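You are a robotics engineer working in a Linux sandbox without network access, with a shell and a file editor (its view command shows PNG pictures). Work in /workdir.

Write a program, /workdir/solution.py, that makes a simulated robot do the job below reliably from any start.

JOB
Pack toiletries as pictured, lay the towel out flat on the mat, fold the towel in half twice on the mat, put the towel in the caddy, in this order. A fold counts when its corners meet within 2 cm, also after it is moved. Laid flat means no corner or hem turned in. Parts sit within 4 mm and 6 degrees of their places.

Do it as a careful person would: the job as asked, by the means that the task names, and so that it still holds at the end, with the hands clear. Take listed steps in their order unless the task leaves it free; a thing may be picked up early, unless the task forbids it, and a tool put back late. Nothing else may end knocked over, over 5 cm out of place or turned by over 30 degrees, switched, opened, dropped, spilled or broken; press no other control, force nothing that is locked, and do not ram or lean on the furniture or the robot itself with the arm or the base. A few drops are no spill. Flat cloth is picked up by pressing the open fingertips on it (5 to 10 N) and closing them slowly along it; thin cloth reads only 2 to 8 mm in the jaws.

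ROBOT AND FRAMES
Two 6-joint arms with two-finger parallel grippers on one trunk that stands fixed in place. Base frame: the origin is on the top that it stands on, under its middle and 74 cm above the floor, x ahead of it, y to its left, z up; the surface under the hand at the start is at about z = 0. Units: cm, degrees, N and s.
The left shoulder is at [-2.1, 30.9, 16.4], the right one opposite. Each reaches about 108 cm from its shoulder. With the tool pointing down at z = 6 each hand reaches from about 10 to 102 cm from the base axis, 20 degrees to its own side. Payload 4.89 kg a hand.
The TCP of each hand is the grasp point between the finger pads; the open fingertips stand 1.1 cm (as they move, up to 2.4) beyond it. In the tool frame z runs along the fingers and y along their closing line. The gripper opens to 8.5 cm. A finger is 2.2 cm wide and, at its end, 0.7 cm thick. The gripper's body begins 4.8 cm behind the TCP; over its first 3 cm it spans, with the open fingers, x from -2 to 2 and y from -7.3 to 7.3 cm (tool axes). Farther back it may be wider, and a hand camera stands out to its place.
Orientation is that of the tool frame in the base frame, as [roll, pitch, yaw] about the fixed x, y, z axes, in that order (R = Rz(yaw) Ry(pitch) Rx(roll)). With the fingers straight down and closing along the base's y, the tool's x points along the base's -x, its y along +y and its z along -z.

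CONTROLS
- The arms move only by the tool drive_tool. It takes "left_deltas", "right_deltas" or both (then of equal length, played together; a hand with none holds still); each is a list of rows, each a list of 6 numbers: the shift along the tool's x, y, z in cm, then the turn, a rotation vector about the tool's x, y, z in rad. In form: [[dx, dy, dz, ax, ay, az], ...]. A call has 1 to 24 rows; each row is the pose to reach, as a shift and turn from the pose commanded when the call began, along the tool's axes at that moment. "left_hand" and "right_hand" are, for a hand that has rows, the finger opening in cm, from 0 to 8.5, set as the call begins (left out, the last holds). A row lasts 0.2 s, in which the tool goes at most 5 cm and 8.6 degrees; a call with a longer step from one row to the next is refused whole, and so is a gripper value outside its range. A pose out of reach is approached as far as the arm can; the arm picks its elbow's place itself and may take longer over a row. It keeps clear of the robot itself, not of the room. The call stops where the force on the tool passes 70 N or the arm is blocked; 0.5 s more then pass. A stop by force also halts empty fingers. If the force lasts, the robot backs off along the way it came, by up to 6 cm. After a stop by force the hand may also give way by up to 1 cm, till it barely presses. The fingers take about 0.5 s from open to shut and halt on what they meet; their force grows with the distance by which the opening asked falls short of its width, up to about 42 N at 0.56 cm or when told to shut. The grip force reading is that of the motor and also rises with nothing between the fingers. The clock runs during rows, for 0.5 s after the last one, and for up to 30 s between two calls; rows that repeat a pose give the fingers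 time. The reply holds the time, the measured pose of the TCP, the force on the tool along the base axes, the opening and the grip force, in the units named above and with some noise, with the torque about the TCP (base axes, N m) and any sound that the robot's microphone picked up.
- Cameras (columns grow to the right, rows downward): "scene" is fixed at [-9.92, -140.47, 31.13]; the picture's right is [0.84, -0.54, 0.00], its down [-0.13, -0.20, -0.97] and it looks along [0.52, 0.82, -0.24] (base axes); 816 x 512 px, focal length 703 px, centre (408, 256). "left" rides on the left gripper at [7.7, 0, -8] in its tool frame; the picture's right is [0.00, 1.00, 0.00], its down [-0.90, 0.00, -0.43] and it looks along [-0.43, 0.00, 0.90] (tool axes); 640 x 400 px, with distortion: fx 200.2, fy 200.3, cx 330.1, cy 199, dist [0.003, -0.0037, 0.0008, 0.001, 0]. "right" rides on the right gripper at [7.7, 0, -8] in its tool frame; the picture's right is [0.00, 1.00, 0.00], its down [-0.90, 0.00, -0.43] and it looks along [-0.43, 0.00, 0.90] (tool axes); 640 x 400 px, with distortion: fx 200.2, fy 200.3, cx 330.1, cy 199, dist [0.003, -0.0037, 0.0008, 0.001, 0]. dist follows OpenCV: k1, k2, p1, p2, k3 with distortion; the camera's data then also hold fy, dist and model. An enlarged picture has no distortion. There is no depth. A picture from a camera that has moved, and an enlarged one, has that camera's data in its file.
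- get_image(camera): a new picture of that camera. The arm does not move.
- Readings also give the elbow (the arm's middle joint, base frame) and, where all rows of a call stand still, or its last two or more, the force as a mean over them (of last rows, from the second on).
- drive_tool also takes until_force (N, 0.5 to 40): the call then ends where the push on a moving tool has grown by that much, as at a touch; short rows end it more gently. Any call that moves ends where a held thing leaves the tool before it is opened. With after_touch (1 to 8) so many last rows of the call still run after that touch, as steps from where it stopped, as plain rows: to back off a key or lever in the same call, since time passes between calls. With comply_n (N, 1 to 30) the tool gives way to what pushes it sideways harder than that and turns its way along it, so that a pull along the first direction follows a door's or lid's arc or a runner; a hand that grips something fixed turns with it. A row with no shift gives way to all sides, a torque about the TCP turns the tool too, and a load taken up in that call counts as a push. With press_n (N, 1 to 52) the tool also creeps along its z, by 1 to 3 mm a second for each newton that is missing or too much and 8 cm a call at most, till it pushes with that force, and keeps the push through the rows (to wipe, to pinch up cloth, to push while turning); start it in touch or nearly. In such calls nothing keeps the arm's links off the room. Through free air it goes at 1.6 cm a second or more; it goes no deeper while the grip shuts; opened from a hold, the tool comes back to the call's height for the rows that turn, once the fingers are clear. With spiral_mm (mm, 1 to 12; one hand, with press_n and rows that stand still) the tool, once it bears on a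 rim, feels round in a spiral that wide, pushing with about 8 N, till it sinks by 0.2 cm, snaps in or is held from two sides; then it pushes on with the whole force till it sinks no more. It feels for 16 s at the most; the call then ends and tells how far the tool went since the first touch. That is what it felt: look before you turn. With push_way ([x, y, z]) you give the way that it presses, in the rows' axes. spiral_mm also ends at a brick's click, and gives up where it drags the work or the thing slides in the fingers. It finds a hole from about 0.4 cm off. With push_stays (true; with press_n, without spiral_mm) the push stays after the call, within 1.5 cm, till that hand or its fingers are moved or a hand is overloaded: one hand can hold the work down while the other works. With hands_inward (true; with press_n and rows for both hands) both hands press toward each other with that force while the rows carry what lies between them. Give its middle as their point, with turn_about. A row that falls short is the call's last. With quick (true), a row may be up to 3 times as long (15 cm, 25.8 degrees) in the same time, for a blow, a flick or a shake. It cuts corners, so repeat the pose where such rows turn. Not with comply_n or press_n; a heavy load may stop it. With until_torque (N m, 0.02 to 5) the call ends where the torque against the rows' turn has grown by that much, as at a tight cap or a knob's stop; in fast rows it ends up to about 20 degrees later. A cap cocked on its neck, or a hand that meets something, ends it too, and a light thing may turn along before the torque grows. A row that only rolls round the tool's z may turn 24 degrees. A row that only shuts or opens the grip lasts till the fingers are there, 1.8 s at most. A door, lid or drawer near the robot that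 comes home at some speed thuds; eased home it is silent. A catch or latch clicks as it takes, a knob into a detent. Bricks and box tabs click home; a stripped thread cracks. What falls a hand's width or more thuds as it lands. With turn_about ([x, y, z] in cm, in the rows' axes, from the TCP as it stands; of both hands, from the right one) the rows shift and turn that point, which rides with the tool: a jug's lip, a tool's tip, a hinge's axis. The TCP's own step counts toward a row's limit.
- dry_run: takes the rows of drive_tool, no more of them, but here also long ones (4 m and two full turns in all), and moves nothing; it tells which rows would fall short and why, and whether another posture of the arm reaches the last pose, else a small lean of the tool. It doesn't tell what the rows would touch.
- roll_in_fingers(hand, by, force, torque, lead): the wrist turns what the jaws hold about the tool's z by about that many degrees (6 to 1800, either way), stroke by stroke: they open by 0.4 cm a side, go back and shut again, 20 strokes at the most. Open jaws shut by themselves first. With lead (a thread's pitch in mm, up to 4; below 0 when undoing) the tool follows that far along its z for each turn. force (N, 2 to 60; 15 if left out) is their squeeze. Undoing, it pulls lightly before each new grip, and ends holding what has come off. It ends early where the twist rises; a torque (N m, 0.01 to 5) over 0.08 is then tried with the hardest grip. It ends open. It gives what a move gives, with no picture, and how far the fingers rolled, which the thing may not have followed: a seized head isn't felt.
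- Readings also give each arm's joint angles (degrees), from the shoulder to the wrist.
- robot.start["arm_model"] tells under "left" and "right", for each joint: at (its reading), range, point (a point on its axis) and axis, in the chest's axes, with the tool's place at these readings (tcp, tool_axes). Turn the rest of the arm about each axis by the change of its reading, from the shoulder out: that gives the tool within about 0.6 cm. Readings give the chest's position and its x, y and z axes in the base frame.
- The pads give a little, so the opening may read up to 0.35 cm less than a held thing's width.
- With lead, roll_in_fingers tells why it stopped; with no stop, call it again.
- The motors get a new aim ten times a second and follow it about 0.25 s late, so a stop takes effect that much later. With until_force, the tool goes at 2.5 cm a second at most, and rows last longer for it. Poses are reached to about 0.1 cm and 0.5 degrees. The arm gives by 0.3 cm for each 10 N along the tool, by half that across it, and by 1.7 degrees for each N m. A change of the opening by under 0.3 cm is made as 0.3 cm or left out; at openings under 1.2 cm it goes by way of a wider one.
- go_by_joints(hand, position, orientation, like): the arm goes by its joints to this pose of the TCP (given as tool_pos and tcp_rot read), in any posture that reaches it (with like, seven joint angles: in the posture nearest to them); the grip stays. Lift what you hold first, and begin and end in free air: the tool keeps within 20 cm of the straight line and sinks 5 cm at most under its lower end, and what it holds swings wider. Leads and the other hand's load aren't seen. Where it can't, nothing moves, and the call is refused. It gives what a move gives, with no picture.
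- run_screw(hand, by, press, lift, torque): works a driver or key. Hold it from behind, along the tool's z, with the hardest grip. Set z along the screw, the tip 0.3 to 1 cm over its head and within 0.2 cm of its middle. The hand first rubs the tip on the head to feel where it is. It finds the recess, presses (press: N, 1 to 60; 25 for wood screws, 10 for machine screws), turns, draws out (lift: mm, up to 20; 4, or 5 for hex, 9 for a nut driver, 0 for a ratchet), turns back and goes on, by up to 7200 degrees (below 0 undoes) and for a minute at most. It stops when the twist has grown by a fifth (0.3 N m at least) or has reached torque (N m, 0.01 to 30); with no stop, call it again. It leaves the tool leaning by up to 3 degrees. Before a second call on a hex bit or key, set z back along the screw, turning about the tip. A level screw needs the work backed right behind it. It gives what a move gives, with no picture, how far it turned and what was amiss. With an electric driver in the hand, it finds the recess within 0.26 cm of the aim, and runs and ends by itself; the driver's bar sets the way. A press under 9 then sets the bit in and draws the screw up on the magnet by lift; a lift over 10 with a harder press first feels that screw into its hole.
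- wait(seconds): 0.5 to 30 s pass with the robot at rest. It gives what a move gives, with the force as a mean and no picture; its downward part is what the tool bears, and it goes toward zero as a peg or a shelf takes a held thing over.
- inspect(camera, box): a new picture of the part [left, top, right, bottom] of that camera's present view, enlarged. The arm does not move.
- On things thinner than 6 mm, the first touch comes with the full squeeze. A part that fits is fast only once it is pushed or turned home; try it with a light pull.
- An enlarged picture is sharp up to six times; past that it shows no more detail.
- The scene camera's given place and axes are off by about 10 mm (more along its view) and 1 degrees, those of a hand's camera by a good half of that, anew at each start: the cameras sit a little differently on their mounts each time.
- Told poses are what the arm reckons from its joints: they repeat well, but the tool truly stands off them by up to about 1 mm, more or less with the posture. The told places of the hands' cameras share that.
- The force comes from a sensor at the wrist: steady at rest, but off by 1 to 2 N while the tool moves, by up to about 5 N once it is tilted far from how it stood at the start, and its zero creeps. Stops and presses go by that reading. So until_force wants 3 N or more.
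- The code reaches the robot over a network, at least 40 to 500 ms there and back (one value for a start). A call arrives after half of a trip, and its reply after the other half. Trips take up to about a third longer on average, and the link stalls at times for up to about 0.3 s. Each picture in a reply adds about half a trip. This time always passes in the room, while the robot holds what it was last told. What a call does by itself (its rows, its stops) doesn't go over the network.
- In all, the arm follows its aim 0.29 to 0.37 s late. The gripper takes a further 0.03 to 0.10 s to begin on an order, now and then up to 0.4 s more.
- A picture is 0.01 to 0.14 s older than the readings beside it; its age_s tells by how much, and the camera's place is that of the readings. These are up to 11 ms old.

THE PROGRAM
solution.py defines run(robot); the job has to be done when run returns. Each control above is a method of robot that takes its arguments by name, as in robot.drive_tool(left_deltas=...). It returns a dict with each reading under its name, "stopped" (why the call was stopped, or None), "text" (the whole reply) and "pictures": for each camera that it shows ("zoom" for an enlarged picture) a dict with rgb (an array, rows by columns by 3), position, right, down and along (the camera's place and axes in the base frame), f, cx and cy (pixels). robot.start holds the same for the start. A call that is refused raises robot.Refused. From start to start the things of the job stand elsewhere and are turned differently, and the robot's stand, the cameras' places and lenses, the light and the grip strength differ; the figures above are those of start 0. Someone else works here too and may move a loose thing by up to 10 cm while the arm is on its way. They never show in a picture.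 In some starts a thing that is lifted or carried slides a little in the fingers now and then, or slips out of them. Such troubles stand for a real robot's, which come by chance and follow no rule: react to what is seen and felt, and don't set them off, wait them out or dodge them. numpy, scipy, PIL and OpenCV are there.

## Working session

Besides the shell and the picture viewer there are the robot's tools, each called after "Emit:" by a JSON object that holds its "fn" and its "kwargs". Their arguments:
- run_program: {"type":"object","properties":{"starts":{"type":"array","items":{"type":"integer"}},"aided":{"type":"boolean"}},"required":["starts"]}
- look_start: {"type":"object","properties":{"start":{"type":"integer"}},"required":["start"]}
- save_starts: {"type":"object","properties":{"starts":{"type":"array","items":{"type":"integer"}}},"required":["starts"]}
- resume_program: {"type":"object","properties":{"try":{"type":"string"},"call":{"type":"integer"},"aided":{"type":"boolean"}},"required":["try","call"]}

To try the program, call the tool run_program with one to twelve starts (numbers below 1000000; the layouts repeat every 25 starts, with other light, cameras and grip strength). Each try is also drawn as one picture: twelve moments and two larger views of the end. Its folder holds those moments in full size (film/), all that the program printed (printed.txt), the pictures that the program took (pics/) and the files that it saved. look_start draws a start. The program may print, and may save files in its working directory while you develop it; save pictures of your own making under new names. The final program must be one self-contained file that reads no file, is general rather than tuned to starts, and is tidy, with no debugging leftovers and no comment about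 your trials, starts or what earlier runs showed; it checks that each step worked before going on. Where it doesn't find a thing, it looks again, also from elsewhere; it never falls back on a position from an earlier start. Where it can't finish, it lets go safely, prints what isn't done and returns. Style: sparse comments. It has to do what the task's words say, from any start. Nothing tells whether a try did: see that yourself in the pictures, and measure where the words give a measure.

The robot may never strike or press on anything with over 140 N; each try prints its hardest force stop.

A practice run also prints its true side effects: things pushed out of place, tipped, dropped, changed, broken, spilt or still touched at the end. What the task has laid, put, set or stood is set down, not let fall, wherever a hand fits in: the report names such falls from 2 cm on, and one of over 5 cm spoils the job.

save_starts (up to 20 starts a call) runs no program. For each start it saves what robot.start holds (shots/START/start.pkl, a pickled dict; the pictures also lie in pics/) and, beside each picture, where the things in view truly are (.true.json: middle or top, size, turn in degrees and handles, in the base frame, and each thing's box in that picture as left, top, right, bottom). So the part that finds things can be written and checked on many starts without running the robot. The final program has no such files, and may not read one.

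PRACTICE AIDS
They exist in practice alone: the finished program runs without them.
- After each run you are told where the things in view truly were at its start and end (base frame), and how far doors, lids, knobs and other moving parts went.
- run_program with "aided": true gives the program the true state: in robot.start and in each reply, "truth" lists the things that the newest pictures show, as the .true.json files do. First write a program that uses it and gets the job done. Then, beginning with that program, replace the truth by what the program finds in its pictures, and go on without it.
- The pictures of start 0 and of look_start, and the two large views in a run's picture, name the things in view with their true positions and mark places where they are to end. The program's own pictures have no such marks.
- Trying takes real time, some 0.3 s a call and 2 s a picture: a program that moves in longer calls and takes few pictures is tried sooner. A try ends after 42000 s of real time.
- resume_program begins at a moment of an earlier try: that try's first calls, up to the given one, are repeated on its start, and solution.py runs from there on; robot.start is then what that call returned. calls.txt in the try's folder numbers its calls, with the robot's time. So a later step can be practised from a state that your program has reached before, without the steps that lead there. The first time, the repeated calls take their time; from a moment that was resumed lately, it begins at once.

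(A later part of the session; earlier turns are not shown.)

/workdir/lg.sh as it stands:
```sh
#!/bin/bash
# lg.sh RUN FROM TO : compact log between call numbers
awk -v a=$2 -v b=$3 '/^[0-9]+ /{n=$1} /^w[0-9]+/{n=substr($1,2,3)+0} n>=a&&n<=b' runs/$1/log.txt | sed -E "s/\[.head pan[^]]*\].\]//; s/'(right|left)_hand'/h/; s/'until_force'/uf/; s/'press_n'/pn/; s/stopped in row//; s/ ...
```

```bash
cd /workdir && ls && wc -l src/*.py && ./lg.sh 121_start303 36 100 170
```

```text
__pycache__
build.sh
crop.py
ed.py
ends.py
exp1.py
f1.py
f2.py
last.sh
lg.sh
lib0.py
mkstate.py
mont.py
pics
rl.sh
runs
s2.py
see.py
shots
sm.sh
solution.py
src
st.py
start0
sv.sh
tab.py
tab2.py
tmp
tr.py
tv.py
two.sh
xb.sh
  247 src/a_core.py
  242 src/b_vision.py
  373 src/c_pack.py
  478 src/d_towel.py
   27 src/e_run.py
   59 src/z_dev.py
 1426 total
36 grip r t=72.7 p=[40.43,-18.76,3.81] r=[179.9,0.3,94.8] F=[0.3,-0.1,0.6] o=5.69 g=0.0 {uf: 6} 
37 grip r t=74.8 p=[40.42,-18.76,3.84] r=[179.9,0.3,94.8] F=[0.2,0.0,0.6] o=4.2 g=27.0 {h: 3.5} 
 = pink soap [40.4,-18.7,1.6] -85.0 0
38 carry r t=80.3 p=[38.74,-39.27,7.99] r=[90.0] F=[0.1,-0.2,-0.3] o=4.2 g=27.1 
 = pink soap [38.7,-39.2,5.8] -90.0 0
w039__drop_r
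40 _drop r t=83.5 p=[48.74,-37.26,8.09] r=[179.8,0.3,90.5] F=[0.2,-0.5,-0.4] o=4.2 g=27.0 
 = pink soap [48.7,-37.2,5.8] -89.0 0
41 _drop r t=85.2 p=[49.54,-37.43,7.35] r=[179.8,0.6,90.5] F=[-0.3,0.2,-0.2] o=4.2 g=27.1 {uf: 5} 
 = pink soap [49.6,-37.4,5.1] -89.0 0
 # TAG [soap h3.1]
42 _drop r t=86.5 p=[49.54,-37.43,7.35] r=[179.8,0.6,90.5] F=[0.0,0.0,0.6] o=4.99 g=0.1 {h: 5.0} 
 = soap dish [48.7,-37.3,1.3] -90.0 0
 = pink soap [47.9,-37.4,2.9] -90.0 90
 # SETBACK _drop:raise Setback
43 rise r t=88.5 p=[49.51,-37.48,14.53] r=[179.8,0.6,90.5] F=[0.2,0.1,0.1] o=4.99 g=0.1 
44 look_down_on r t=90.4 p=[48.8,-43.0,14.52] r=[90.0] F=[0.6,0.1,0.0] o=4.99 g=0.1 
w045_look_down_on_r
 # seated soap [-0.22 -0.76 0. ] [0. 0. 1.5] 0.80 0.36 [ 36.06 -41.28 0. 0.22]
46 look_down_on r t=93.0 p=[38.73,-44.95,14.47] r=[-180.0,-0.4,90.0] F=[0.9,0.2,0.6] o=4.99 g=0.0 
w047_look_down_on_r
48 look_down_on r t=95.7 p=[41.52,-36.36,14.5] r=[90.0] F=[0.3,-0.3,0.2] o=4.99 g=0.0 
w049_look_down_on_r
 # upright soap [ 48.58 -37.18 3.94 90.89] 2.46
 # other [ 47.15 -37.41 2.71 109.75] 66.32 1.48
 # resettle soap [ 48.25 -37.4 3.19 3.89] [2.4 6.95 4.15] 0 [ 36.55 -38.28 2.47 -89.78]
50 resettle r t=100.9 p=[48.3,-37.43,14.46] r=[172.3,23.5,-179.3] F=[-1.5,-0.8,0.3] o=8.52 g=0.0 {h: 8.5} 
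51 grip r t=106.5 p=[48.15,-37.38,3.21] r=[172.2,23.8,-179.3] F=[-1.4,-1.0,0.5] o=8.52 g=0.1 {uf: 6} 
 = soap dish [48.7,-37.1,1.3] -90.0 0
 = pink soap [47.8,-37.2,2.9] -90.0 90
52 grip r t=112.6 p=[48.21,-37.43,3.48] r=[172.8,23.9,-179.3] F=[-1.4,-1.1,7.1] o=7.96 g=44.3 {h: 6.3} 
 = caddy [36.2,-41.0,1.6] -89.0 0
 = soap dish [48.8,-36.8,1.3] -89.0 1
 = pink soap [48.0,-37.1,2.9] -89.0 90
53 grip r t=114.5 p=[48.24,-37.44,3.45] r=[172.8,23.9,-179.4] F=[-1.1,-1.0,0.1] o=8.52 g=0.0 {h: 8.5} 
 = soap dish [48.9,-36.9,1.3] -88.0 0
 = pink soap [48.0,-37.2,2.9] -88.0 90
 # SETBACK grip:raise Setback
54 rise r t=116.8 p=[48.2,-37.5,14.31] r=[172.2,23.8,-179.6] F=[-1.3,-1.2,-0.7] o=8.52 g=0.1 
55 look_down_on r t=121.0 p=[48.81,-43.06,14.46] r=[-179.9,-0.4,90.1] F=[0.2,0.5,-0.2] o=8.52 g=0.1 
w056_look_down_on_r
 # seated soap [-0.13 -0.8 0. ] [0. 0. 2.71] 0.82 0.36 [ 36.21 -41.04 0. 0.8 ]
57 look_down_on r t=123.2 p=[47.2,-43.17,14.45] r=[90.2] F=[0.9,0.2,0.2] o=8.52 g=0.1 
w058_look_down_on_r
59 look_down_on r t=125.8 p=[41.04,-36.14,14.54] r=[90.2] F=[0.6,-0.1,0.1] o=8.52 g=0.0 
w060_look_down_on_r
 # upright soap [ 49.12 -37.2 2.69 91.86] 1.67
 # other [ 47.12 -37.26 2.73 85.93] 73.51 0.68
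 # resettle soap [ 48.27 -37.22 3.08 1.37] [2.4 6.95 4.15] 0 [ 36.67 -38.04 2.47 -89.2 ]
61 resettle r t=130.8 p=[48.28,-37.24,14.48] r=[-178.4,16.4,-178.7] F=[-0.9,-0.5,0.4] o=8.52 g=0.0 {h: 8.5} 
62 grip r t=136.5 p=[48.24,-37.25,3.32] r=[-178.5,16.3,-178.3] F=[-1.2,-0.4,0.4] o=8.52 g=0.0 {uf: 6} STOP row 5 (right hand): touch 
 = soap dish [48.9,-37.0,1.3] -88.0 0
63 grip r t=138.1 p=[48.28,-37.21,3.5] r=[-178.7,16.3,-178.3] F=[-0.4,0.2,4.1] o=7.96 g=44.7 {h: 6.3} 
 = caddy [36.3,-41.2,1.6] -89.0 0
 = soap dish [49.0,-37.2,1.3] -89.0 0
 = pink soap [48.1,-37.4,2.9] -89.0 90
64 grip r t=139.8 p=[48.28,-37.22,3.49] r=[-178.7,16.3,-178.3] F=[-0.7,-0.9,0.5] o=8.52 g=0.1 {h: 8.5} 
 = caddy [36.3,-41.1,1.6] -89.0 0
 = soap dish [49.0,-37.0,1.3] -88.0 0
 = pink soap [48.1,-37.2,2.9] -89.0 90
 # SETBACK grip:raise Setback
65 rise r t=142.1 p=[48.26,-37.24,14.4] r=[-178.7,16.3,-178.3] F=[-0.6,-0.8,0.1] o=8.52 g=0.0 
66 look_down_on r t=146.2 p=[48.91,-42.71,14.45] r=[90.1] F=[0.2,0.8,-0.2] o=8.52 g=0.1 
w067_look_down_on_r
 # seated soap [-0.13 -0.84 0. ] [0. 0. 2.38] 0.81 0.37 [ 36.3 -41.14 0. 1.06]
68 look_down_on r t=148.5 p=[47.08,-42.95,14.54] r=[-179.7,0.1,90.2] F=[0.6,0.1,0.1] o=8.52 g=0.0 
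w069_look_down_on_r
70 look_down_on r t=151.1 p=[41.2,-36.16,14.5] r=[89.6] F=[0.4,-0.2,0.0] o=8.52 g=0.0 
w071_look_down_on_r
 # upright soap [ 49.21 -37.24 2.64 91.08] 1.71
 # other [ 49.58 -37.22 3.32 83.49] 107.16 0.80
 # resettle soap [ 48.44 -37.28 2.96 1.76] [2.4 6.95 4.15] 0 [ 36.74 -38.13 2.47 -88.94]
72 resettle r t=156.2 p=[48.51,-37.26,14.46] r=[-177.5,17.3,-177.3] F=[-1.0,-0.3,0.7] o=8.52 g=0.1 {h: 8.5} 
73 grip r t=161.8 p=[48.35,-37.3,3.5] r=[-177.1,17.3,-177.3] F=[-1.5,-0.8,1.1] o=8.52 g=0.1 {uf: 6} STOP row 5 (right hand): touch 
 = caddy [36.4,-41.1,1.6] -89.0 0
 = soap dish [49.0,-37.0,1.3] -89.0 0
74 grip r t=168.0 p=[48.4,-37.22,3.94] r=[-177.9,17.5,-177.6] F=[-1.6,1.6,12.3] o=7.28 g=41.3 {h: 6.3} 
 = caddy [36.6,-41.6,1.6] -89.0 0
 = soap dish [49.2,-37.5,1.3] -88.0 0
 = pink soap [48.3,-37.4,2.9] -88.0 90
75 carry r t=173.7 p=[36.67,-38.39,7.25] r=[179.6,1.2,90.9] F=[0.3,0.3,-0.8] o=7.28 g=40.7 
 = caddy [36.5,-41.6,1.6] -89.0 0
 = soap dish [36.5,-38.4,4.3] -180.0 17
 = pink soap [36.6,-38.0,6.3] -179.0 74
76 carry r t=175.2 p=[36.68,-38.4,7.23] r=[179.6,1.2,91.0] F=[0.2,0.5,-1.2] o=7.28 g=40.7 
 = soap dish [36.5,-38.4,4.2] -180.0 17
77 put_down r t=177.7 p=[36.73,-38.42,4.84] r=[179.6,1.2,91.0] F=[0.3,0.2,0.0] o=7.28 g=40.0 {uf: 4} STOP row 8 (right hand): touch 
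 = soap dish [36.5,-38.5,2.0] -179.0 16
 = pink soap [36.6,-38.0,3.9] -179.0 74
78 put_down r t=179.0 p=[36.73,-38.42,4.84] r=[179.7,1.2,91.0] F=[-0.1,0.2,0.0] o=8.52 g=0.0 {h: 8.5} 
 = soap dish [36.4,-38.3,1.3] -178.0 0
 = pink soap [36.3,-37.6,2.9] 178.0 90
79 resettle r t=181.3 p=[36.65,-38.31,9.87] r=[179.7,1.2,91.0] F=[-0.3,-0.1,-0.5] o=8.52 g=0.0 
 # SETBACK pack:raise Setback
80 rise r t=183.0 p=[36.64,-38.3,14.5] r=[179.7,1.2,91.0] F=[0.0,0.3,-0.3] o=8.52 g=0.2 
81 look_down_on r t=185.3 p=[48.98,-42.77,14.47] r=[90.0] F=[0.0,0.5,0.0] o=8.52 g=0.1 
w082_look_down_on_r
 # seated soap [0. 0. 0.] [0. 0. 0.] 0.00 5.00 [ 36.43 -41.72 0. 0.78]
83 look_down_on r t=188.2 p=[36.65,-43.85,14.48] r=[90.0] F=[0.1,0.0,-0.1] o=8.52 g=0.1 
w084_look_down_on_r
85 look_down_on r t=190.9 p=[43.33,-36.54,14.42] r=[90.0] F=[-0.3,-0.1,-0.2] o=8.52 g=0.1 
w086_look_down_on_r
 # upright soap [ 36.22 -38.62 2.51 178.66] 1.64
 # other [ 35.97 -37.57 2. -11.56] 47.05 1.04
 # resettle soap [ 36.07 -38.44 2.82 -92.08] [2.4 6.95 4.15] 0 [ 36.89 -38.71 2.47 -89.22]
87 resettle r t=194.6 p=[36.06,-38.46,14.62] r=[-167.2,43.1,96.7] F=[0.4,0.8,1.7] o=8.52 g=0.1 {h: 8.5} 
88 grip r t=199.9 p=[36.14,-38.48,4.35] r=[-167.3,43.1,96.6] F=[0.3,0.5,2.2] o=8.52 g=0.0 {uf: 6} STOP row 4 (right hand): touch 
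 = soap dish [36.1,-38.2,1.3] -178.0 0
 = pink soap [36.1,-37.5,2.9] 178.0 90
89 make_room r t=201.6 p=[36.06,-38.58,4.2] r=[-167.2,43.1,96.7] F=[0.6,0.7,2.1] o=8.52 g=0.1 {pn: 6} 
 = soap dish [36.0,-38.2,1.3] -179.0 0
 = pink soap [36.0,-37.5,2.9] 178.0 90
 # blocked [0.13,0.02,0.03] [ 0.99 -0.04]
90 rise r t=203.5 p=[36.01,-38.56,8.14] r=[-167.3,43.0,96.7] F=[0.3,0.9,1.6] o=8.52 g=0.0 
 # slide [ 36.07 -38.44 2.82 -92.08] 44.41 [ 38.53 -38.53 2.82 -92.08]
91 slide r t=207.8 p=[36.4,-37.11,14.56] r=[179.9,0.2,177.9] F=[0.1,-0.1,0.0] o=0.0 g=35.2 {h: 0.0} 
92 slide r t=211.3 p=[36.32,-36.96,8.7] r=[179.9,0.2,177.9] F=[0.2,0.1,0.6] o=0.0 g=35.0 {uf: 6} 
93 slide r t=213.2 p=[36.36,-36.99,7.43] r=[-179.9,-0.3,177.9] F=[0.4,-0.1,1.3] o=0.0 g=34.8 {uf: 4} STOP row 5 (right hand): touch 
94 slide r t=216.3 p=[39.1,-37.06,7.42] r=[-179.9,-0.3,177.9] F=[-1.9,0.4,4.3] o=0.0 g=34.9 {pn: 3} 
 = soap dish [37.9,-38.4,1.3] -179.0 0
 = pink soap [38.0,-37.7,2.9] 178.0 90
 # SETBACK grip:raise Setback
95 rise r t=218.2 p=[39.1,-37.05,14.45] r=[-179.9,-0.3,177.9] F=[0.1,0.2,-0.3] o=0.0 g=35.2 
96 look_down_on r t=222.1 p=[49.09,-43.41,14.52] r=[89.9] F=[-0.1,0.3,-0.1] o=0.0 g=34.9 
w097_look_down_on_r
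 # seated soap [0. 0. 0.] [0. 0. 0.] 0.00 5.00 [ 36.44 -41.72 0. 0.78]
98 look_down_on r t=225.0 p=[35.96,-43.22,14.53] r=[90.0] F=[0.3,0.3,-0.2] o=0.0 g=35.2 
w099_look_down_on_r
100 look_down_on r t=227.7 p=[31.19,-36.86,14.5] r=[-179.7,0.1,90.0] F=[0.2,-0.4,0.2] o=0.0 g=35.3 
```

```bash
cd /workdir && cat src/c_pack.py
```

```text
# ---------------------------------------------------------------- packing

def upper_frame(part, pose):
    """A frame in the part's middle, z along its most upright axis and y across a width that the
    jaws can take, and the part's size along that frame's axes."""
    up = np.argmax(abs(pose[2, :3]))
    across = next(axis for axis in (1, 0, 2) if axis != up and part.size[axis] < 7.5)
    y, z = pose[:3, across], pose[:3, up] * np.sign(pose[2, up])
    middle = pose @ frame(z=part.size[2] / 2)
    middle[:3, :3] = np.transpose([np.cross(y, z), y, z])
    return nearest_turn(middle, -45), part.size[[3 - up - across, across, up]]


def is_hollow(view, part, pose):
    """Tells an open side, with its shaded inner walls, from a plain top."""
    middle, size = upper_frame(part, pose)
    steps = np.linspace(-1, 1, 24) * (0.32 if part is CAP else 0.43)
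    grid = np.stack(np.meshgrid(steps, steps, [0.5]), -1)[:, :, 0] * size
    shade = view.sample(view.log[..., 1], apply(middle, grid))
    note("hollow", part.name, 100 * np.percentile(abs(shade - cv2.GaussianBlur(shade, (0, 0), 2)), 60))
    return np.percentile(abs(shade - cv2.GaussianBlur(shade, (0, 0), 2)), 60) > 0.025


def by_label(views, pose):
    """The bottle's pose, turned so that its label is on its -y side."""
    side, view = max(((apply(inv(pose), spot(view.camera))[1], view) for view in views), key=lambda s: abs(s[0]))
    face = [(x, 1.4 * np.sign(side), z) for x in (-1, 0, 1) for z in (3.2, 4, 4.8)]
    labelled = view.sample(view.mask(PURPLE), apply(pose, face)).mean() < 0.5
    return pose if labelled == (side < 0) else pose @ frame(yaw=180)


def posture(part, sightings, rough):
    """The pose that explains the sightings best: upright, else leaning or lying."""
    def misfit(pose):
        return np.mean([s.misfit(pose) + 3 * max(0, 0.9 - s.agreement(pose)) for s in sightings])

    upright = min((fit(sightings, rough @ frame(z=0.4, yaw=yaw), UPRIGHT) for yaw in (0, 90)), key=misfit)
    note("upright", part.name, upright, misfit(upright))
    if misfit(upright) < 0.8:
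        return upright
    guesses = [rough @ frame(0, 0, 2, yaw, *lean) @ frame(z=-part.size[2] / 2)
               for yaw in (0, 90, 180, 270) for lean in ((0, 0), (35, 0), (0, 35), (90, 0), (0, 90))]
    other = min((fit(sightings, guess, ANYHOW) for guess in guesses), key=misfit)
    note("other", other, tilt(other), misfit(other))
    if misfit(other) > 0.75 * misfit(upright) or abs(wrap(tilt(other), 180)) < {BOTTLE: 15, CAP: 45}.get(part, 4):
        return upright
    if part is CAP:
        half = frame(z=part.size[2] / 2)
        return frame(*spot(other @ half), bearing(other[:, 2]), 90) @ inv(half)
    return other


class Packer:
    """Puts the five parts into the caddy with one hand, in the leaflet's order."""

    LOOK_HEIGHT = 14.5
    CARRY_HEIGHT = 4.6

    def __init__(self, arm):
        self.arm = arm
        self.caddy = None
        self.poses = {}
        self.handled = set()

    def run(self):
        self.find_caddy()
        for part in PARTS:
            for _ in range(16):
                try:
                    self.pack(part)
                    break
                except Setback:
                    note("SETBACK", where())
                    self.back_off()
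            else:
                raise Unfinished(f"the {part.name} would not go into its place")

    def pack(self, part):
        """A part that has slipped from the fingers may lie in its seat, just beside it or anyhow."""
        if part in self.handled and self.is_seated(part, 0.9 if part is CAP else 0.3):
            if not part.clicks or self.press_home(part):
                return
        sightings = self.find(part)
        pose = self.poses[part]
        if part in (DISH, SOAP, LID) and apart(pose, self.seat(part)) < 4 and tilt(pose) < 30:
            self.slide(part, self.seat(part))
            raise Setback
        if tilt(pose) > 1 or self.is_cramped(part):
            self.resettle(part)
            raise Setback
        self.place(part, self.pick(part, sightings))
        expect(self.is_seated(part))

    def check(self):
        """The lid and the cap, on top of the rest, show whether all is still in place."""
        for part in (LID, CAP):
            if not self.is_seated(part):
                raise Unfinished(f"the {part.name} has left its place")

    def back_off(self):
        if self.arm.is_holding():
            self.arm.put_down()
        self.arm.rise(max(1, self.LOOK_HEIGHT - self.arm.pose[2, 3]), step=2)

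    def seat(self, part):
        return self.caddy @ frame(*part.seat, -90)

    # finding

    def find_caddy(self):
        """Finds the caddy, calibrates the hand's camera on it and notes where the parts stand."""
        arm = self.arm
        for y in (-45, -80, -15) * 2:
            arm.travel(tool(34, y, 40), 38)
            for guess, sighting in arm.look().candidates(CADDY):
                guess = fit([sighting], guess, ON_LEVEL)
                if sighting.agreement(guess) < 0.7:
                    continue
                x, y, _ = spot(guess)
                views = []
                for pose in (tool(39, y + 12, 24), tool(40, y + 10, 22, -160), tool(x + 11, y, 14.5, -90)):
                    arm.travel(pose, 22)
                    views.append(arm.look(apply(pose, (8, 0, 20))))
                    guess = fit([views[-1].sighting(CADDY, guess)], guess, ON_LEVEL)
                found, gap = calibrate(arm, views, {CADDY: guess})
                note("calibrated", gap, found[CADDY])
                if gap < 0.6:
                    self.caddy = min((found[CADDY], found[CADDY] @ frame(yaw=180)), key=lambda pose: views[0].sample(
                        views[0].log[..., 2], apply(pose, [BOTTLE.seat]))[0])
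                    for view in views[:2]:
                        self.notice(view, PARTS)
                    return
                arm.mount = np.eye(4)
        raise Unfinished("the caddy was not found")

    def follow_caddy(self, view):
        """Tells how far the caddy has moved since it was last seen."""
        before = self.caddy
        for _ in range(2):
            self.caddy = fit([view.sighting(CADDY, self.caddy)], self.caddy, ON_LEVEL)
        return norm(apply(before, DISH.seat) - apply(self.caddy, DISH.seat))

    def notice(self, view, parts):
        """Keeps the places of those parts that the picture shows standing upright."""
        for part in parts:
            for rough, sighting in view.candidates(part):
                pose = max((fit([sighting], rough @ frame(z=0.4, yaw=yaw), ON_LEVEL) for yaw in (0, 90)),
                           key=sighting.agreement)
                if sighting.agreement(pose) > 0.75 and self.may_be(part, view, pose):
                    self.poses[part] = pose

    def may_be(self, part, view, pose):
        """The dish and its lid have one colour and size; once handled, either may have turned over."""
        if part.colour is not GREEN:
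            return True
        if part not in self.handled:
            return is_hollow(view, part, pose) == (part is DISH)
        twin = self.poses.get(LID if part is DISH else DISH)
        return twin is None or apart(twin, pose) > 1 or is_hollow(view, part, pose) == (part is DISH)

    def look_down_on(self, point, aside=(0, 2)):
        x, y = np.clip(point[0] + aside[0], 31, 50), point[1] + aside[1] - CAMERA_OFFSET
        self.arm.travel(tool(x, y, self.LOOK_HEIGHT, -90))
        return self.arm.look(point)

    def whereabouts(self, part):
        """Where the part was last seen, then where its colour shows from elsewhere."""
        if part in self.poses:
            yield self.poses[part]
        y = self.caddy[1, 3]
        for lookout in (tool(38, y + 6, 26, -90), tool(40, y + 18, 28), tool(39, y, 30), tool(39, y + 38, 30),
                        tool(34, y + 14, 30, -150)):
            self.arm.travel(lookout, opening=8.5)
            view = self.arm.look(apply(lookout, (8, 0, 20)))
            self.follow_caddy(view)
            yield from (rough for rough, _ in view.candidates(part))

    def find(self, part):
        """Measures the part's pose from two sides and returns the sightings."""
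        for place in self.whereabouts(part):
            above = self.look_down_on(spot(place))
            for rough, first in sorted(above.candidates(part), key=lambda found: apart(found[0], place)):
                aside = self.look_down_on(spot(rough), (-7 if rough[0, 3] > 38 else 7, 9))
                for _, second in sorted(aside.candidates(part), key=lambda found: apart(found[0], rough))[:1]:
                    pose = posture(part, [first, second], rough)
                    if min(first.agreement(pose), second.agreement(pose)) < 0.6 or not self.may_be(part, above, pose):
                        continue
                    if part is BOTTLE:
                        pose = by_label([above, aside], pose)
                    elif abs(tilt(pose) - 90) > 40:
                        right_side_up = part is SOAP or is_hollow(above, part, pose) == (part is DISH)
                        pose = pose if right_side_up == (tilt(pose) < 90) else pose @ frame(z=part.size[2], roll=180)
                    if PARTS.index(part) < PARTS.index(BOTTLE):
                        self.notice(aside, [BOTTLE])
                    self.poses[part] = pose
                    return [first, second]
        raise Unfinished(f"the {part.name} was not found")

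    def is_seated(self, part, slack=0.4):
        view = self.look_down_on(spot(self.seat(part)))
        self.follow_caddy(view)
        seat = self.seat(part)
        seen = view.sighting(part, seat)
        pose = fit([seen], seat, ON_LEVEL)
        note("seated", part.name, spot(pose) - spot(seat), turn_between(seat, pose), seen.agreement(pose), seen.misfit(pose), self.caddy)
        if part.colour is GREEN and is_hollow(view, part, pose) != (part is DISH):
            return False
        return apart(pose, seat) < slack and seen.agreement(pose) > 0.8 and \
            (part is CAP or norm(turn_between(seat, pose)) < 5)

    # handling

    def grasp(self, part):
        pose = nearest_turn(self.poses[part], -45)
        x, y, z = spot(pose)
        tips = tool(x, y, z + part.grip_height, -90 if part is CAP else heading(pose))
        return self.arm.within_reach(tips) @ frame(z=-tip_reach(part.grip_width))

    def is_cramped(self, part):
        """The dish's low rim gives no hold to a leaning hand."""
        return part is DISH and tilt(self.grasp(part) @ DOWN) > 2 and not self.is_in_bay(self.poses[part])

    def pick(self, part, sightings):
        """Takes hold of an upright part after a last close look; returns its pose in the tool frame."""
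        arm = self.arm
        rise = part.size[2] - part.grip_height + 1.5
        hover = shifted(self.grasp(part), z=rise)
        arm.travel(at_height(hover, self.LOOK_HEIGHT), opening=part.grip_width + 1.6)
        expect(arm.move(hover, until_force=8))
        sightings = [*sightings, arm.look(spot(self.poses[part])).sighting(part, self.poses[part])]
        pose = fit(sightings, self.poses[part], UPRIGHT)
        note("close", pose, np.array([(s.misfit(pose), s.agreement(pose)) for s in sightings]))
        expect(apart(pose, self.poses[part]) < 0.5 and sightings[-1].agreement(pose) > 0.75)
        self.poses[part] = pose
        grasp = self.grasp(part)
        self.grip(part, part.grip_width, shifted(grasp, z=rise - 0.7), grasp)
        x, _, z = apply(inv(arm.pose), spot(pose))
        squared = nearest_turn(frame(*apply(arm.pose, (x, 0, z)), heading(arm.pose)),
                               heading(pose if part is BOTTLE else arm.pose))
        return inv(arm.pose) @ squared

    def grip(self, part, width, *way):
        arm = self.arm
        self.handled.add(part)
        if not arm.move(*way, until_force=6) and apart(arm.pose, way[-1]) > 0.5:
            self.make_room(part)
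            raise Setback
        if not arm.stay(2, opening=width - 0.7) or abs(arm.opening - width) > 0.5:
            arm.stay(opening=min(8.5, width + 2.5))
            raise Setback

    def make_room(self, part):
        """A finger has landed on something: slides the part away from that side by its top."""
        arm = self.arm
        arm.stay(4, press_n=6)
        moment, across = arm.reading("moment"), arm.pose[:2, 1]
        away = across * np.sign(across @ (moment[1], -moment[0]))
        note("blocked", moment, away)
        arm.rise(4, step=1)
        middle, size = upper_frame(part, self.poses[part])
        if size[2] < 5:
            self.slide(part, shifted(middle, *2.5 * away))

    def slide(self, part, goal):
        """Takes the part's middle to the goal under fingertips that press on its top."""
        arm = self.arm
        middle, size = upper_frame(part, self.poses[part])
        opening = max(0, size[0] - 4.5)
        top = nearest_turn(tool(*apply(middle, (0, 0, size[2] / 2)), heading(middle) + 90), -45)
        top = arm.within_reach(top) @ frame(z=-tip_reach(opening))
        note("slide", middle, tilt(middle), goal)
        arm.travel(at_height(top, self.LOOK_HEIGHT), opening=opening)
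        expect(arm.move(shifted(top, z=2), until_force=6))
        arm.move(shifted(top, z=-2), step=0.4, until_force=4)
        way, turn = (goal - middle)[:2, 3], wrap(heading(goal) - heading(middle), 180)
        arm.move(turned(shifted(arm.pose, *way + 0.3 * unit(way)), (0, 0, turn)), step=0.3, press_n=3)

    def carry(self, part, held, goal, height):
        """Carries the part low over the table, on the robot's side of the standing bottle."""
        arm = self.arm
        start = arm.pose @ held
        stops = [at_height(start, max(height, start[2, 3] + 1.5)), at_height(goal, height)]
        if BOTTLE in self.poses and BOTTLE not in self.handled and not self.is_in_bay(start):
            lane = self.poses[BOTTLE][0, 3] - 9.5
            stops[1:1] = [shifted(pose, x=min(0, lane - pose[0, 3])) for pose in stops]
        stops.append(at_height(goal, max(height, goal[2, 3])))
        stops[1:] = map(arm.within_reach, stops[1:])
        arrived = arm.move(*(pose @ inv(held) for pose in stops), step=1.6)
        self.poses[part] = at_height(arm.pose @ held, 0.4)
        expect(arrived)

    def is_in_bay(self, pose):
        x, y, _ = apply(inv(self.caddy), spot(pose))
        return -17 < x < 7.5 and abs(y) < 9

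    def resettle(self, part):
        """Lays a leaning or lying part in the empty towel bay; from there, turns it up by a quarter."""
        arm, pose = self.arm, self.poses[part]
        middle, size = upper_frame(part, pose)
        goal = self.caddy @ frame(0.5, 3, 0.4 + size[2] / 2, -90)
        lean, height = 0, size[2] / 2 + (2 if self.is_in_bay(middle) and tilt(middle) < 8 else self.CARRY_HEIGHT)
        if part is CAP and tilt(pose) > 135:
            middle = frame(*spot(middle), -90)
        elif tilt(middle) < 12:
            middle = frame(*spot(middle), heading(middle))
        if part is BOTTLE and middle[:3, 0] @ pose[:3, 2] < -0.7:
            goal = goal @ frame(3, yaw=150)
        elif tilt(pose) > 60 and apart(middle, goal) < 2 and norm(turn_between(middle, goal)) < 20:
            goal = self.caddy @ frame(0.5, -5, 0.4 + size[0] / 2, -90, -90)
            lean, height = 52, norm(size[::2]) / 2 + 1.5
        depth = min(size[2] / 2 - (1.3 if lean else 0.6), 2)
        grasp = middle @ DOWN @ frame(0.3 * bool(lean), 0, depth, pitch=lean)
        grasp = (grasp if lean else arm.within_reach(grasp)) @ frame(z=-tip_reach(size[1]))
        note("resettle", part.name, middle, size, lean, goal)
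        arm.travel(at_height(grasp, self.LOOK_HEIGHT), opening=min(8.5, size[1] + 2))
        self.grip(part, size[1], shifted(grasp, z=3), grasp)
        self.carry(part, inv(arm.pose) @ middle, goal, height)
        arm.put_down()
        arm.move(arm.pose @ frame(z=-5), step=1)

    def place(self, part, held):
        arm, clicks = self.arm, self.arm.rig.clicks
        above = max(self.CARRY_HEIGHT, part.seat[2] + 2.2) - part.seat[2]
        for _ in range(4):
            self.carry(part, held, self.caddy @ frame(2.7, 2, self.CARRY_HEIGHT, -90), self.CARRY_HEIGHT)
            view = arm.look()
            if self.follow_caddy(view) < 1:
                break
        goal = self.seat(part) @ inv(self.slid(view, part, held))
        note("slid", spot(self.slid(view, part, held)) - spot(held), self.caddy)
        expect(arm.move(at_height(arm.pose, goal[2, 3] + above), shifted(goal, z=above), step=1.6))
        arm.move(shifted(goal, z=-0.3), step=0.3, until_force=5)
        for way in ({}, {}, {"spiral_mm": 3}):
            expect(arm.reading("grip_force") > 8)
            arm.stay(6, press_n=12, **way)
            note("press", spot(arm.pose) - spot(goal))
            if arm.rig.clicks > clicks or arm.pose[2, 3] < goal[2, 3] + 0.3 or \
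                    (arm.pose @ self.slid(arm.look(), part, held))[2, 3] < part.seat[2] + 0.25:
                break
        else:
            expect(arm.rise(2.5, step=0.5))
            expect(arm.move(arm.within_reach(shifted(self.poses[part], z=above)) @ inv(held), step=1.6))
            raise Setback
        self.poses[part] = self.seat(part)
        arm.stay(opening=part.grip_width + 0.8)
        arm.rise(part.size[2] - part.grip_height + 2.5, step=2)
        if part.clicks and arm.rig.clicks == clicks:
            expect(self.press_home(part))

    def slid(self, view, part, held):
        """The part's pose in the tool frame, as far as it has slid down between the fingers."""
        pose = self.arm.pose @ held
        sunk = pose[2, 3] - fit([view.sighting(part, pose)], pose, SLID_DOWN)[2, 3]
        return held @ frame(z=-sunk) if sunk > 0.25 else held

    def press_home(self, part):
        """Presses on a lid or cap with the shut fingers; tells whether it has clicked or sits low enough."""
        arm, clicks = self.arm, self.arm.rig.clicks
        top = self.seat(part) @ frame(z=part.size[2] + tip_reach(0)) @ DOWN
        arm.stay(opening=0)
        arm.travel(shifted(top, z=1.8), 0)
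        arm.move(shifted(top, z=-0.5), step=0.3, until_force=5)
        note("top", spot(arm.pose) - spot(top))
        on_top = abs(arm.pose[2, 3] - top[2, 3] - 0.2) < 0.5
        for force in (20, 35, 52, 52):
            if on_top and arm.rig.clicks == clicks:
                arm.stay(4, press_n=force)
                note("push", spot(arm.pose) - spot(top))
        home = on_top and (arm.rig.clicks > clicks or arm.pose[2, 3] < top[2, 3] + 0.15)
        arm.rise(4, step=2)
        return home
```

```bash
cd /workdir && cat src/a_core.py src/e_run.py && cat build.sh tmp/drop.py
```

```text
"""Packs the toiletries, lays the towel on the mat, folds it twice and puts it in the caddy.

Lengths are in cm and angles in degrees. A pose is a 4 x 4 matrix in the base frame.
"""
from dataclasses import dataclass

import cv2
import numpy as np
from numpy.linalg import inv, norm
from scipy.ndimage import gaussian_filter1d, map_coordinates
from scipy.spatial import ConvexHull
from scipy.spatial.transform import Rotation


class Unfinished(Exception):
    """A step of the job can't be brought to its end."""


class Setback(Exception):
    """One attempt at a step went wrong; the step may be tried again."""


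def expect(condition):
    if not condition:
        raise Setback


# ---------------------------------------------------------------- geometry

DOWN = np.diag([-1.0, 1.0, -1.0, 1.0])
CAMERA_OFFSET = 7.7


def frame(x=0.0, y=0.0, z=0.0, yaw=0.0, pitch=0.0, roll=0.0):
    pose = np.eye(4)
    pose[:3, :3] = Rotation.from_euler("xyz", [roll, pitch, yaw], degrees=True).as_matrix()
    pose[:3, 3] = x, y, z
    return pose


def tool(x, y, z, yaw=0.0):
    """Fingers down; at yaw 0 they close along y and the camera is on the robot's side."""
    return frame(x, y, z, yaw) @ DOWN


def spot(pose):
    return pose[:3, 3].copy()


def bearing(vector):
    return np.degrees(np.arctan2(vector[1], vector[0]))


def heading(pose):
    return wrap(bearing(pose[:, 1]) - 90)


def wrap(angle, period=360):
    return (angle + period / 2) % period - period / 2


def unit(vector):
    return np.asarray(vector) / (norm(vector, axis=-1, keepdims=True) + 1e-12)


def shifted(pose, x=0.0, y=0.0, z=0.0):
    return frame(x, y, z) @ pose


def at_height(pose, z):
    return shifted(pose, z=z - pose[2, 3])


def turned(pose, turn):
    """The pose turned in its place by a rotation vector in base axes."""
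    pose = pose.copy()
    pose[:3, :3] = Rotation.from_rotvec(turn, degrees=True).as_matrix() @ pose[:3, :3]
    return pose


def offset(values):
    return turned(frame(*values[:3]), values[3:6])


def turn_between(a, b):
    return Rotation.from_matrix(b[:3, :3] @ a[:3, :3].T).as_rotvec(degrees=True)


def nearest_turn(pose, yaw):
    """Of a pose and its half turn, the one that heads nearer to this yaw."""
    return pose if abs(wrap(heading(pose) - yaw)) <= 90 else pose @ frame(yaw=180)


def tilt(pose):
    return np.degrees(np.arccos(np.clip(pose[2, 2], -1, 1)))


def apart(a, b):
    return norm(spot(a) - spot(b))


def apply(pose, points):
    return np.asarray(points) @ pose[:3, :3].T + pose[:3, 3]


def line(a, b, step=4.0):
    shift, turn = spot(b) - spot(a), turn_between(a, b)
    rows = int(max(norm(shift) / step, norm(turn) / 7.5)) + 1
    return [turned(shifted(a, *shift * k), turn * k) for k in np.arange(1, rows + 1) / rows]


def block(length, width, bottom, top, corner=0.0, edge=0.0):
    """Points that span a box with rounded upright corners and rounded level edges."""
    points = []
    for lean in np.radians([0, 30, 60, 90] if edge else [0]):
        radius, inset = corner - edge * (1 - np.cos(lean)), edge * (1 - np.sin(lean))
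        for angle in np.radians(np.arange(0, 91, 15) if corner else [0]):
            x = length / 2 - corner + radius * np.cos(angle)
            y = width / 2 - corner + radius * np.sin(angle)
            points += [(i * x, j * y, z) for i in (-1, 1) for j in (-1, 1)
                       for z in (bottom + inset, top - inset)]
    return np.array(points)


def tip_reach(opening):
    """How far the fingertips stand beyond the TCP."""
    return 2.4 - 0.018 * opening ** 2


def hand_shape(opening):
    """Convex pieces of the gripper in the tool frame."""
    tip, inner = tip_reach(opening), opening / 2
    pad = [(x, y, z) for x in (-1.1, 1.1)
           for y, z in ((inner, tip), (inner + 0.7, tip), (inner, tip - 3.8), (inner + 2, tip - 3.8))]
    link = [(x, y, z) for x in (-1.9, 1.9)
            for y, z in ((inner + 0.3, tip - 3.8), (inner + 3, tip - 4.5), (inner + 3, -7.5), (0, -7))]
    palm = block(7.5, 7.5, -15, -6.5, 3.7)
    return [np.array(piece) * (1, side, 1) for piece in (pad, link) for side in (-1, 1)] + [
        np.vstack([palm, block(4, 6, -5, -4.8)])]


# ---------------------------------------------------------------- motion

class Rig:
    """The robot, its two arms and their latest readings."""

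    def __init__(self, robot):
        self.robot = robot
        self.readings = dict(robot.start)
        self.left, self.right = Arm(self, "left", 1), Arm(self, "right", -1)
        self.clicks = 0

    def drive(self, paths, opening=None, **options):
        """Plays each arm's list of poses, all together; tells whether they ran to their end."""
        rows = max(map(len, paths.values()))
        paths = {arm: [arm.pose] + path + path[-1:] * (rows - len(path)) for arm, path in paths.items()}
        for first in range(0, rows, 24):
            call = dict(options)
            for arm, path in paths.items():
                steps = inv(path[first]) @ np.array(path[first + 1:first + 25])
                turns = Rotation.from_matrix(steps[:, :3, :3]).as_rotvec()
                call[f"{arm.name}_deltas"] = np.hstack([steps[:, :3, 3], turns]).round(5).tolist()
                if opening is not None and first == 0:
                    call[f"{arm.name}_hand"] = float(opening)
            self.readings = self.robot.drive_tool(**call)
            self.clicks += "snap" in str(self.readings.get("heard"))
            if self.readings["stopped"] or "out of reach" in self.readings["text"]:
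                return False
        return True


class Arm:
    NEAREST = 26.0

    def __init__(self, rig, name, side):
        self.rig, self.name, self.side = rig, name, side
        self.foot = np.array([6.0, 42.0 * side])
        self.mount, self.cast = np.eye(4), None

    def reading(self, key):
        return self.rig.readings[f"{self.name}_{key}"]

    @property
    def pose(self):
        return frame(*self.reading("tool_pos"), *self.reading("tcp_rot")[::-1])

    @property
    def opening(self):
        return self.reading("opening")

    def path(self, *poses, step=4.0):
        ends = [self.pose, *poses]
        return [pose for a, b in zip(ends, poses) for pose in line(a, b, step)]

    def move(self, *poses, step=4.0, **options):
        return self.rig.drive({self: self.path(*poses, poses[-1], step=step)}, **options)

    def stay(self, rows=1, **options):
        return self.rig.drive({self: [self.pose] * rows}, **options)

    def rise(self, by, **options):
        """Backs off upward. After a press the aim lies deeper than the hand, so this comes first."""
        return self.move(shifted(self.pose, z=by), **options)

    def route(self, goal, height):
        """A path up to a free height, around the arm's own foot and down to the goal."""
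        start = self.pose
        ends = [at_height(pose, max(height, pose[2, 3])) for pose in (start, goal)]
        keep = min(29, *(norm(pose[:2, 3] - self.foot) for pose in ends))
        middle = []
        for pose in line(*ends, 3.8):
            outward = pose[:2, 3] - self.foot
            middle.append(shifted(pose, *unit(outward) * max(0, keep - norm(outward))))
        return self.path(ends[0], *middle, goal, step=4.6) + [goal]

    def travel(self, goal, height=14.5, **options):
        for level in (height, height + 6):
            if self.rig.drive({self: self.route(goal, level)}, **options):
                return
            if "force" in str(self.rig.readings["stopped"]):
                break
        raise Unfinished(f"the {self.name} arm was stopped on its way")

    def is_holding(self):
        return self.opening > 0.25 and self.reading("grip_force") > 8

    def put_down(self):
        self.move(at_height(self.pose, 0), step=0.4, until_force=4)
        self.stay(opening=min(8.5, self.opening + 1.6))

    def within_reach(self, pose):
        """Close to its own foot the arm gets down only with the wrist leaning outward."""
        outward = pose[:2, 3] - self.foot
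        lean = np.clip(3 * (self.NEAREST - norm(outward)), 0, 30)
        return turned(pose, lean * unit([-outward[1], outward[0], 0]))

    def look(self, at=None):
        """A picture of the hand's camera: its whole view, or the part around a point."""
        box = [0, 0, 640, 400]
        if at is not None:
            x, y, z = apply(inv(self.pose @ frame(CAMERA_OFFSET, 0, -8, pitch=-25.6)), at)
            left = int(np.clip(110 + 200 * y / z, 0, 200))
            top = int(np.clip(62 - 200 * x / z, 0, 125))
            box = [left, top, left + 440, top + 275]
        return View(self, self.rig.robot.inspect(camera=self.name, box=box)["pictures"]["zoom"])


# ---------------------------------------------------------------- the job

def withdraw(arm):
    """Sets down what the hand may still hold and takes the hand clear."""
    if arm.is_holding():
        arm.put_down()
    arm.rise(max(1, 28 - arm.pose[2, 3]), step=2)


def run(robot):
    rig = Rig(robot)
    packer = Packer(rig.right)
    to_do = "packing the toiletries; laying out, folding and stowing the towel"
    try:
        rig.drive({arm: arm.path(tool(*arm.pose[:2, 3], 38)) for arm in (rig.left, rig.right)})
        rig.left.travel(tool(36, 55, 40))
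        packer.run()
        note("STAGE packed")
        to_do = "laying out, folding and stowing the towel"
        Folder(rig, packer).run()
        to_do = "packing the toiletries"
        packer.check()
    except (Unfinished, robot.Refused) as reason:
        note("UNFINISHED", reason)
        print(f"Not done: {to_do} ({reason}).")
    for arm in (rig.right, rig.left):
        withdraw(arm)
#!/bin/bash
# build.sh [extra.py]: dev build;  build.sh final: without notes and harness
cd /workdir
if [ "$1" = final ]; then cat src/[a-e]_*.py | grep -v '^ *note(' > solution.py; else cat src/[a-e]_*.py src/z_dev.py $1 > solution.py; fi
python3 -m py_compile solution.py; python3 -m pyflakes solution.py 2>/dev/null
_place = Packer.place
_dropped = set()
def _drop(self, part, held):
    if part in _dropped: return _place(self, part, held)
    _dropped.add(part)
    rng = np.random.default_rng(int(abs(self.arm.mount[0, 3]) * 1e5) + len(_dropped))
    if part in (BOTTLE, CAP) and rng.random() < 0.5: return _place(self, part, held)
    arm = self.arm
    above = max(self.CARRY_HEIGHT, part.seat[2] + 2.2) - part.seat[2]
    self.carry(part, held, self.caddy @ frame(2.7, 2, self.CARRY_HEIGHT, -90), self.CARRY_HEIGHT)
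    self.follow_caddy(arm.look())
    goal = self.seat(part) @ inv(held)
    expect(arm.move(at_height(arm.pose, goal[2, 3] + above), shifted(goal, z=above), step=1.6))
    h = rng.uniform(2, above) if part is not CAP else 1.3; d = rng.normal(0, {CAP: 0.03, BOTTLE: 0.2}.get(part, 0.6), 2)
    arm.move(shifted(goal, *d, h), step=0.5, until_force=5)
    note('TAG', f'[{part.name} h{h:.1f}]')
    arm.stay(opening=part.grip_width + 0.8)
    raise Setback
Packer.place = _drop
Folder.stow = lambda self: True
Packer.check = lambda self: None
```

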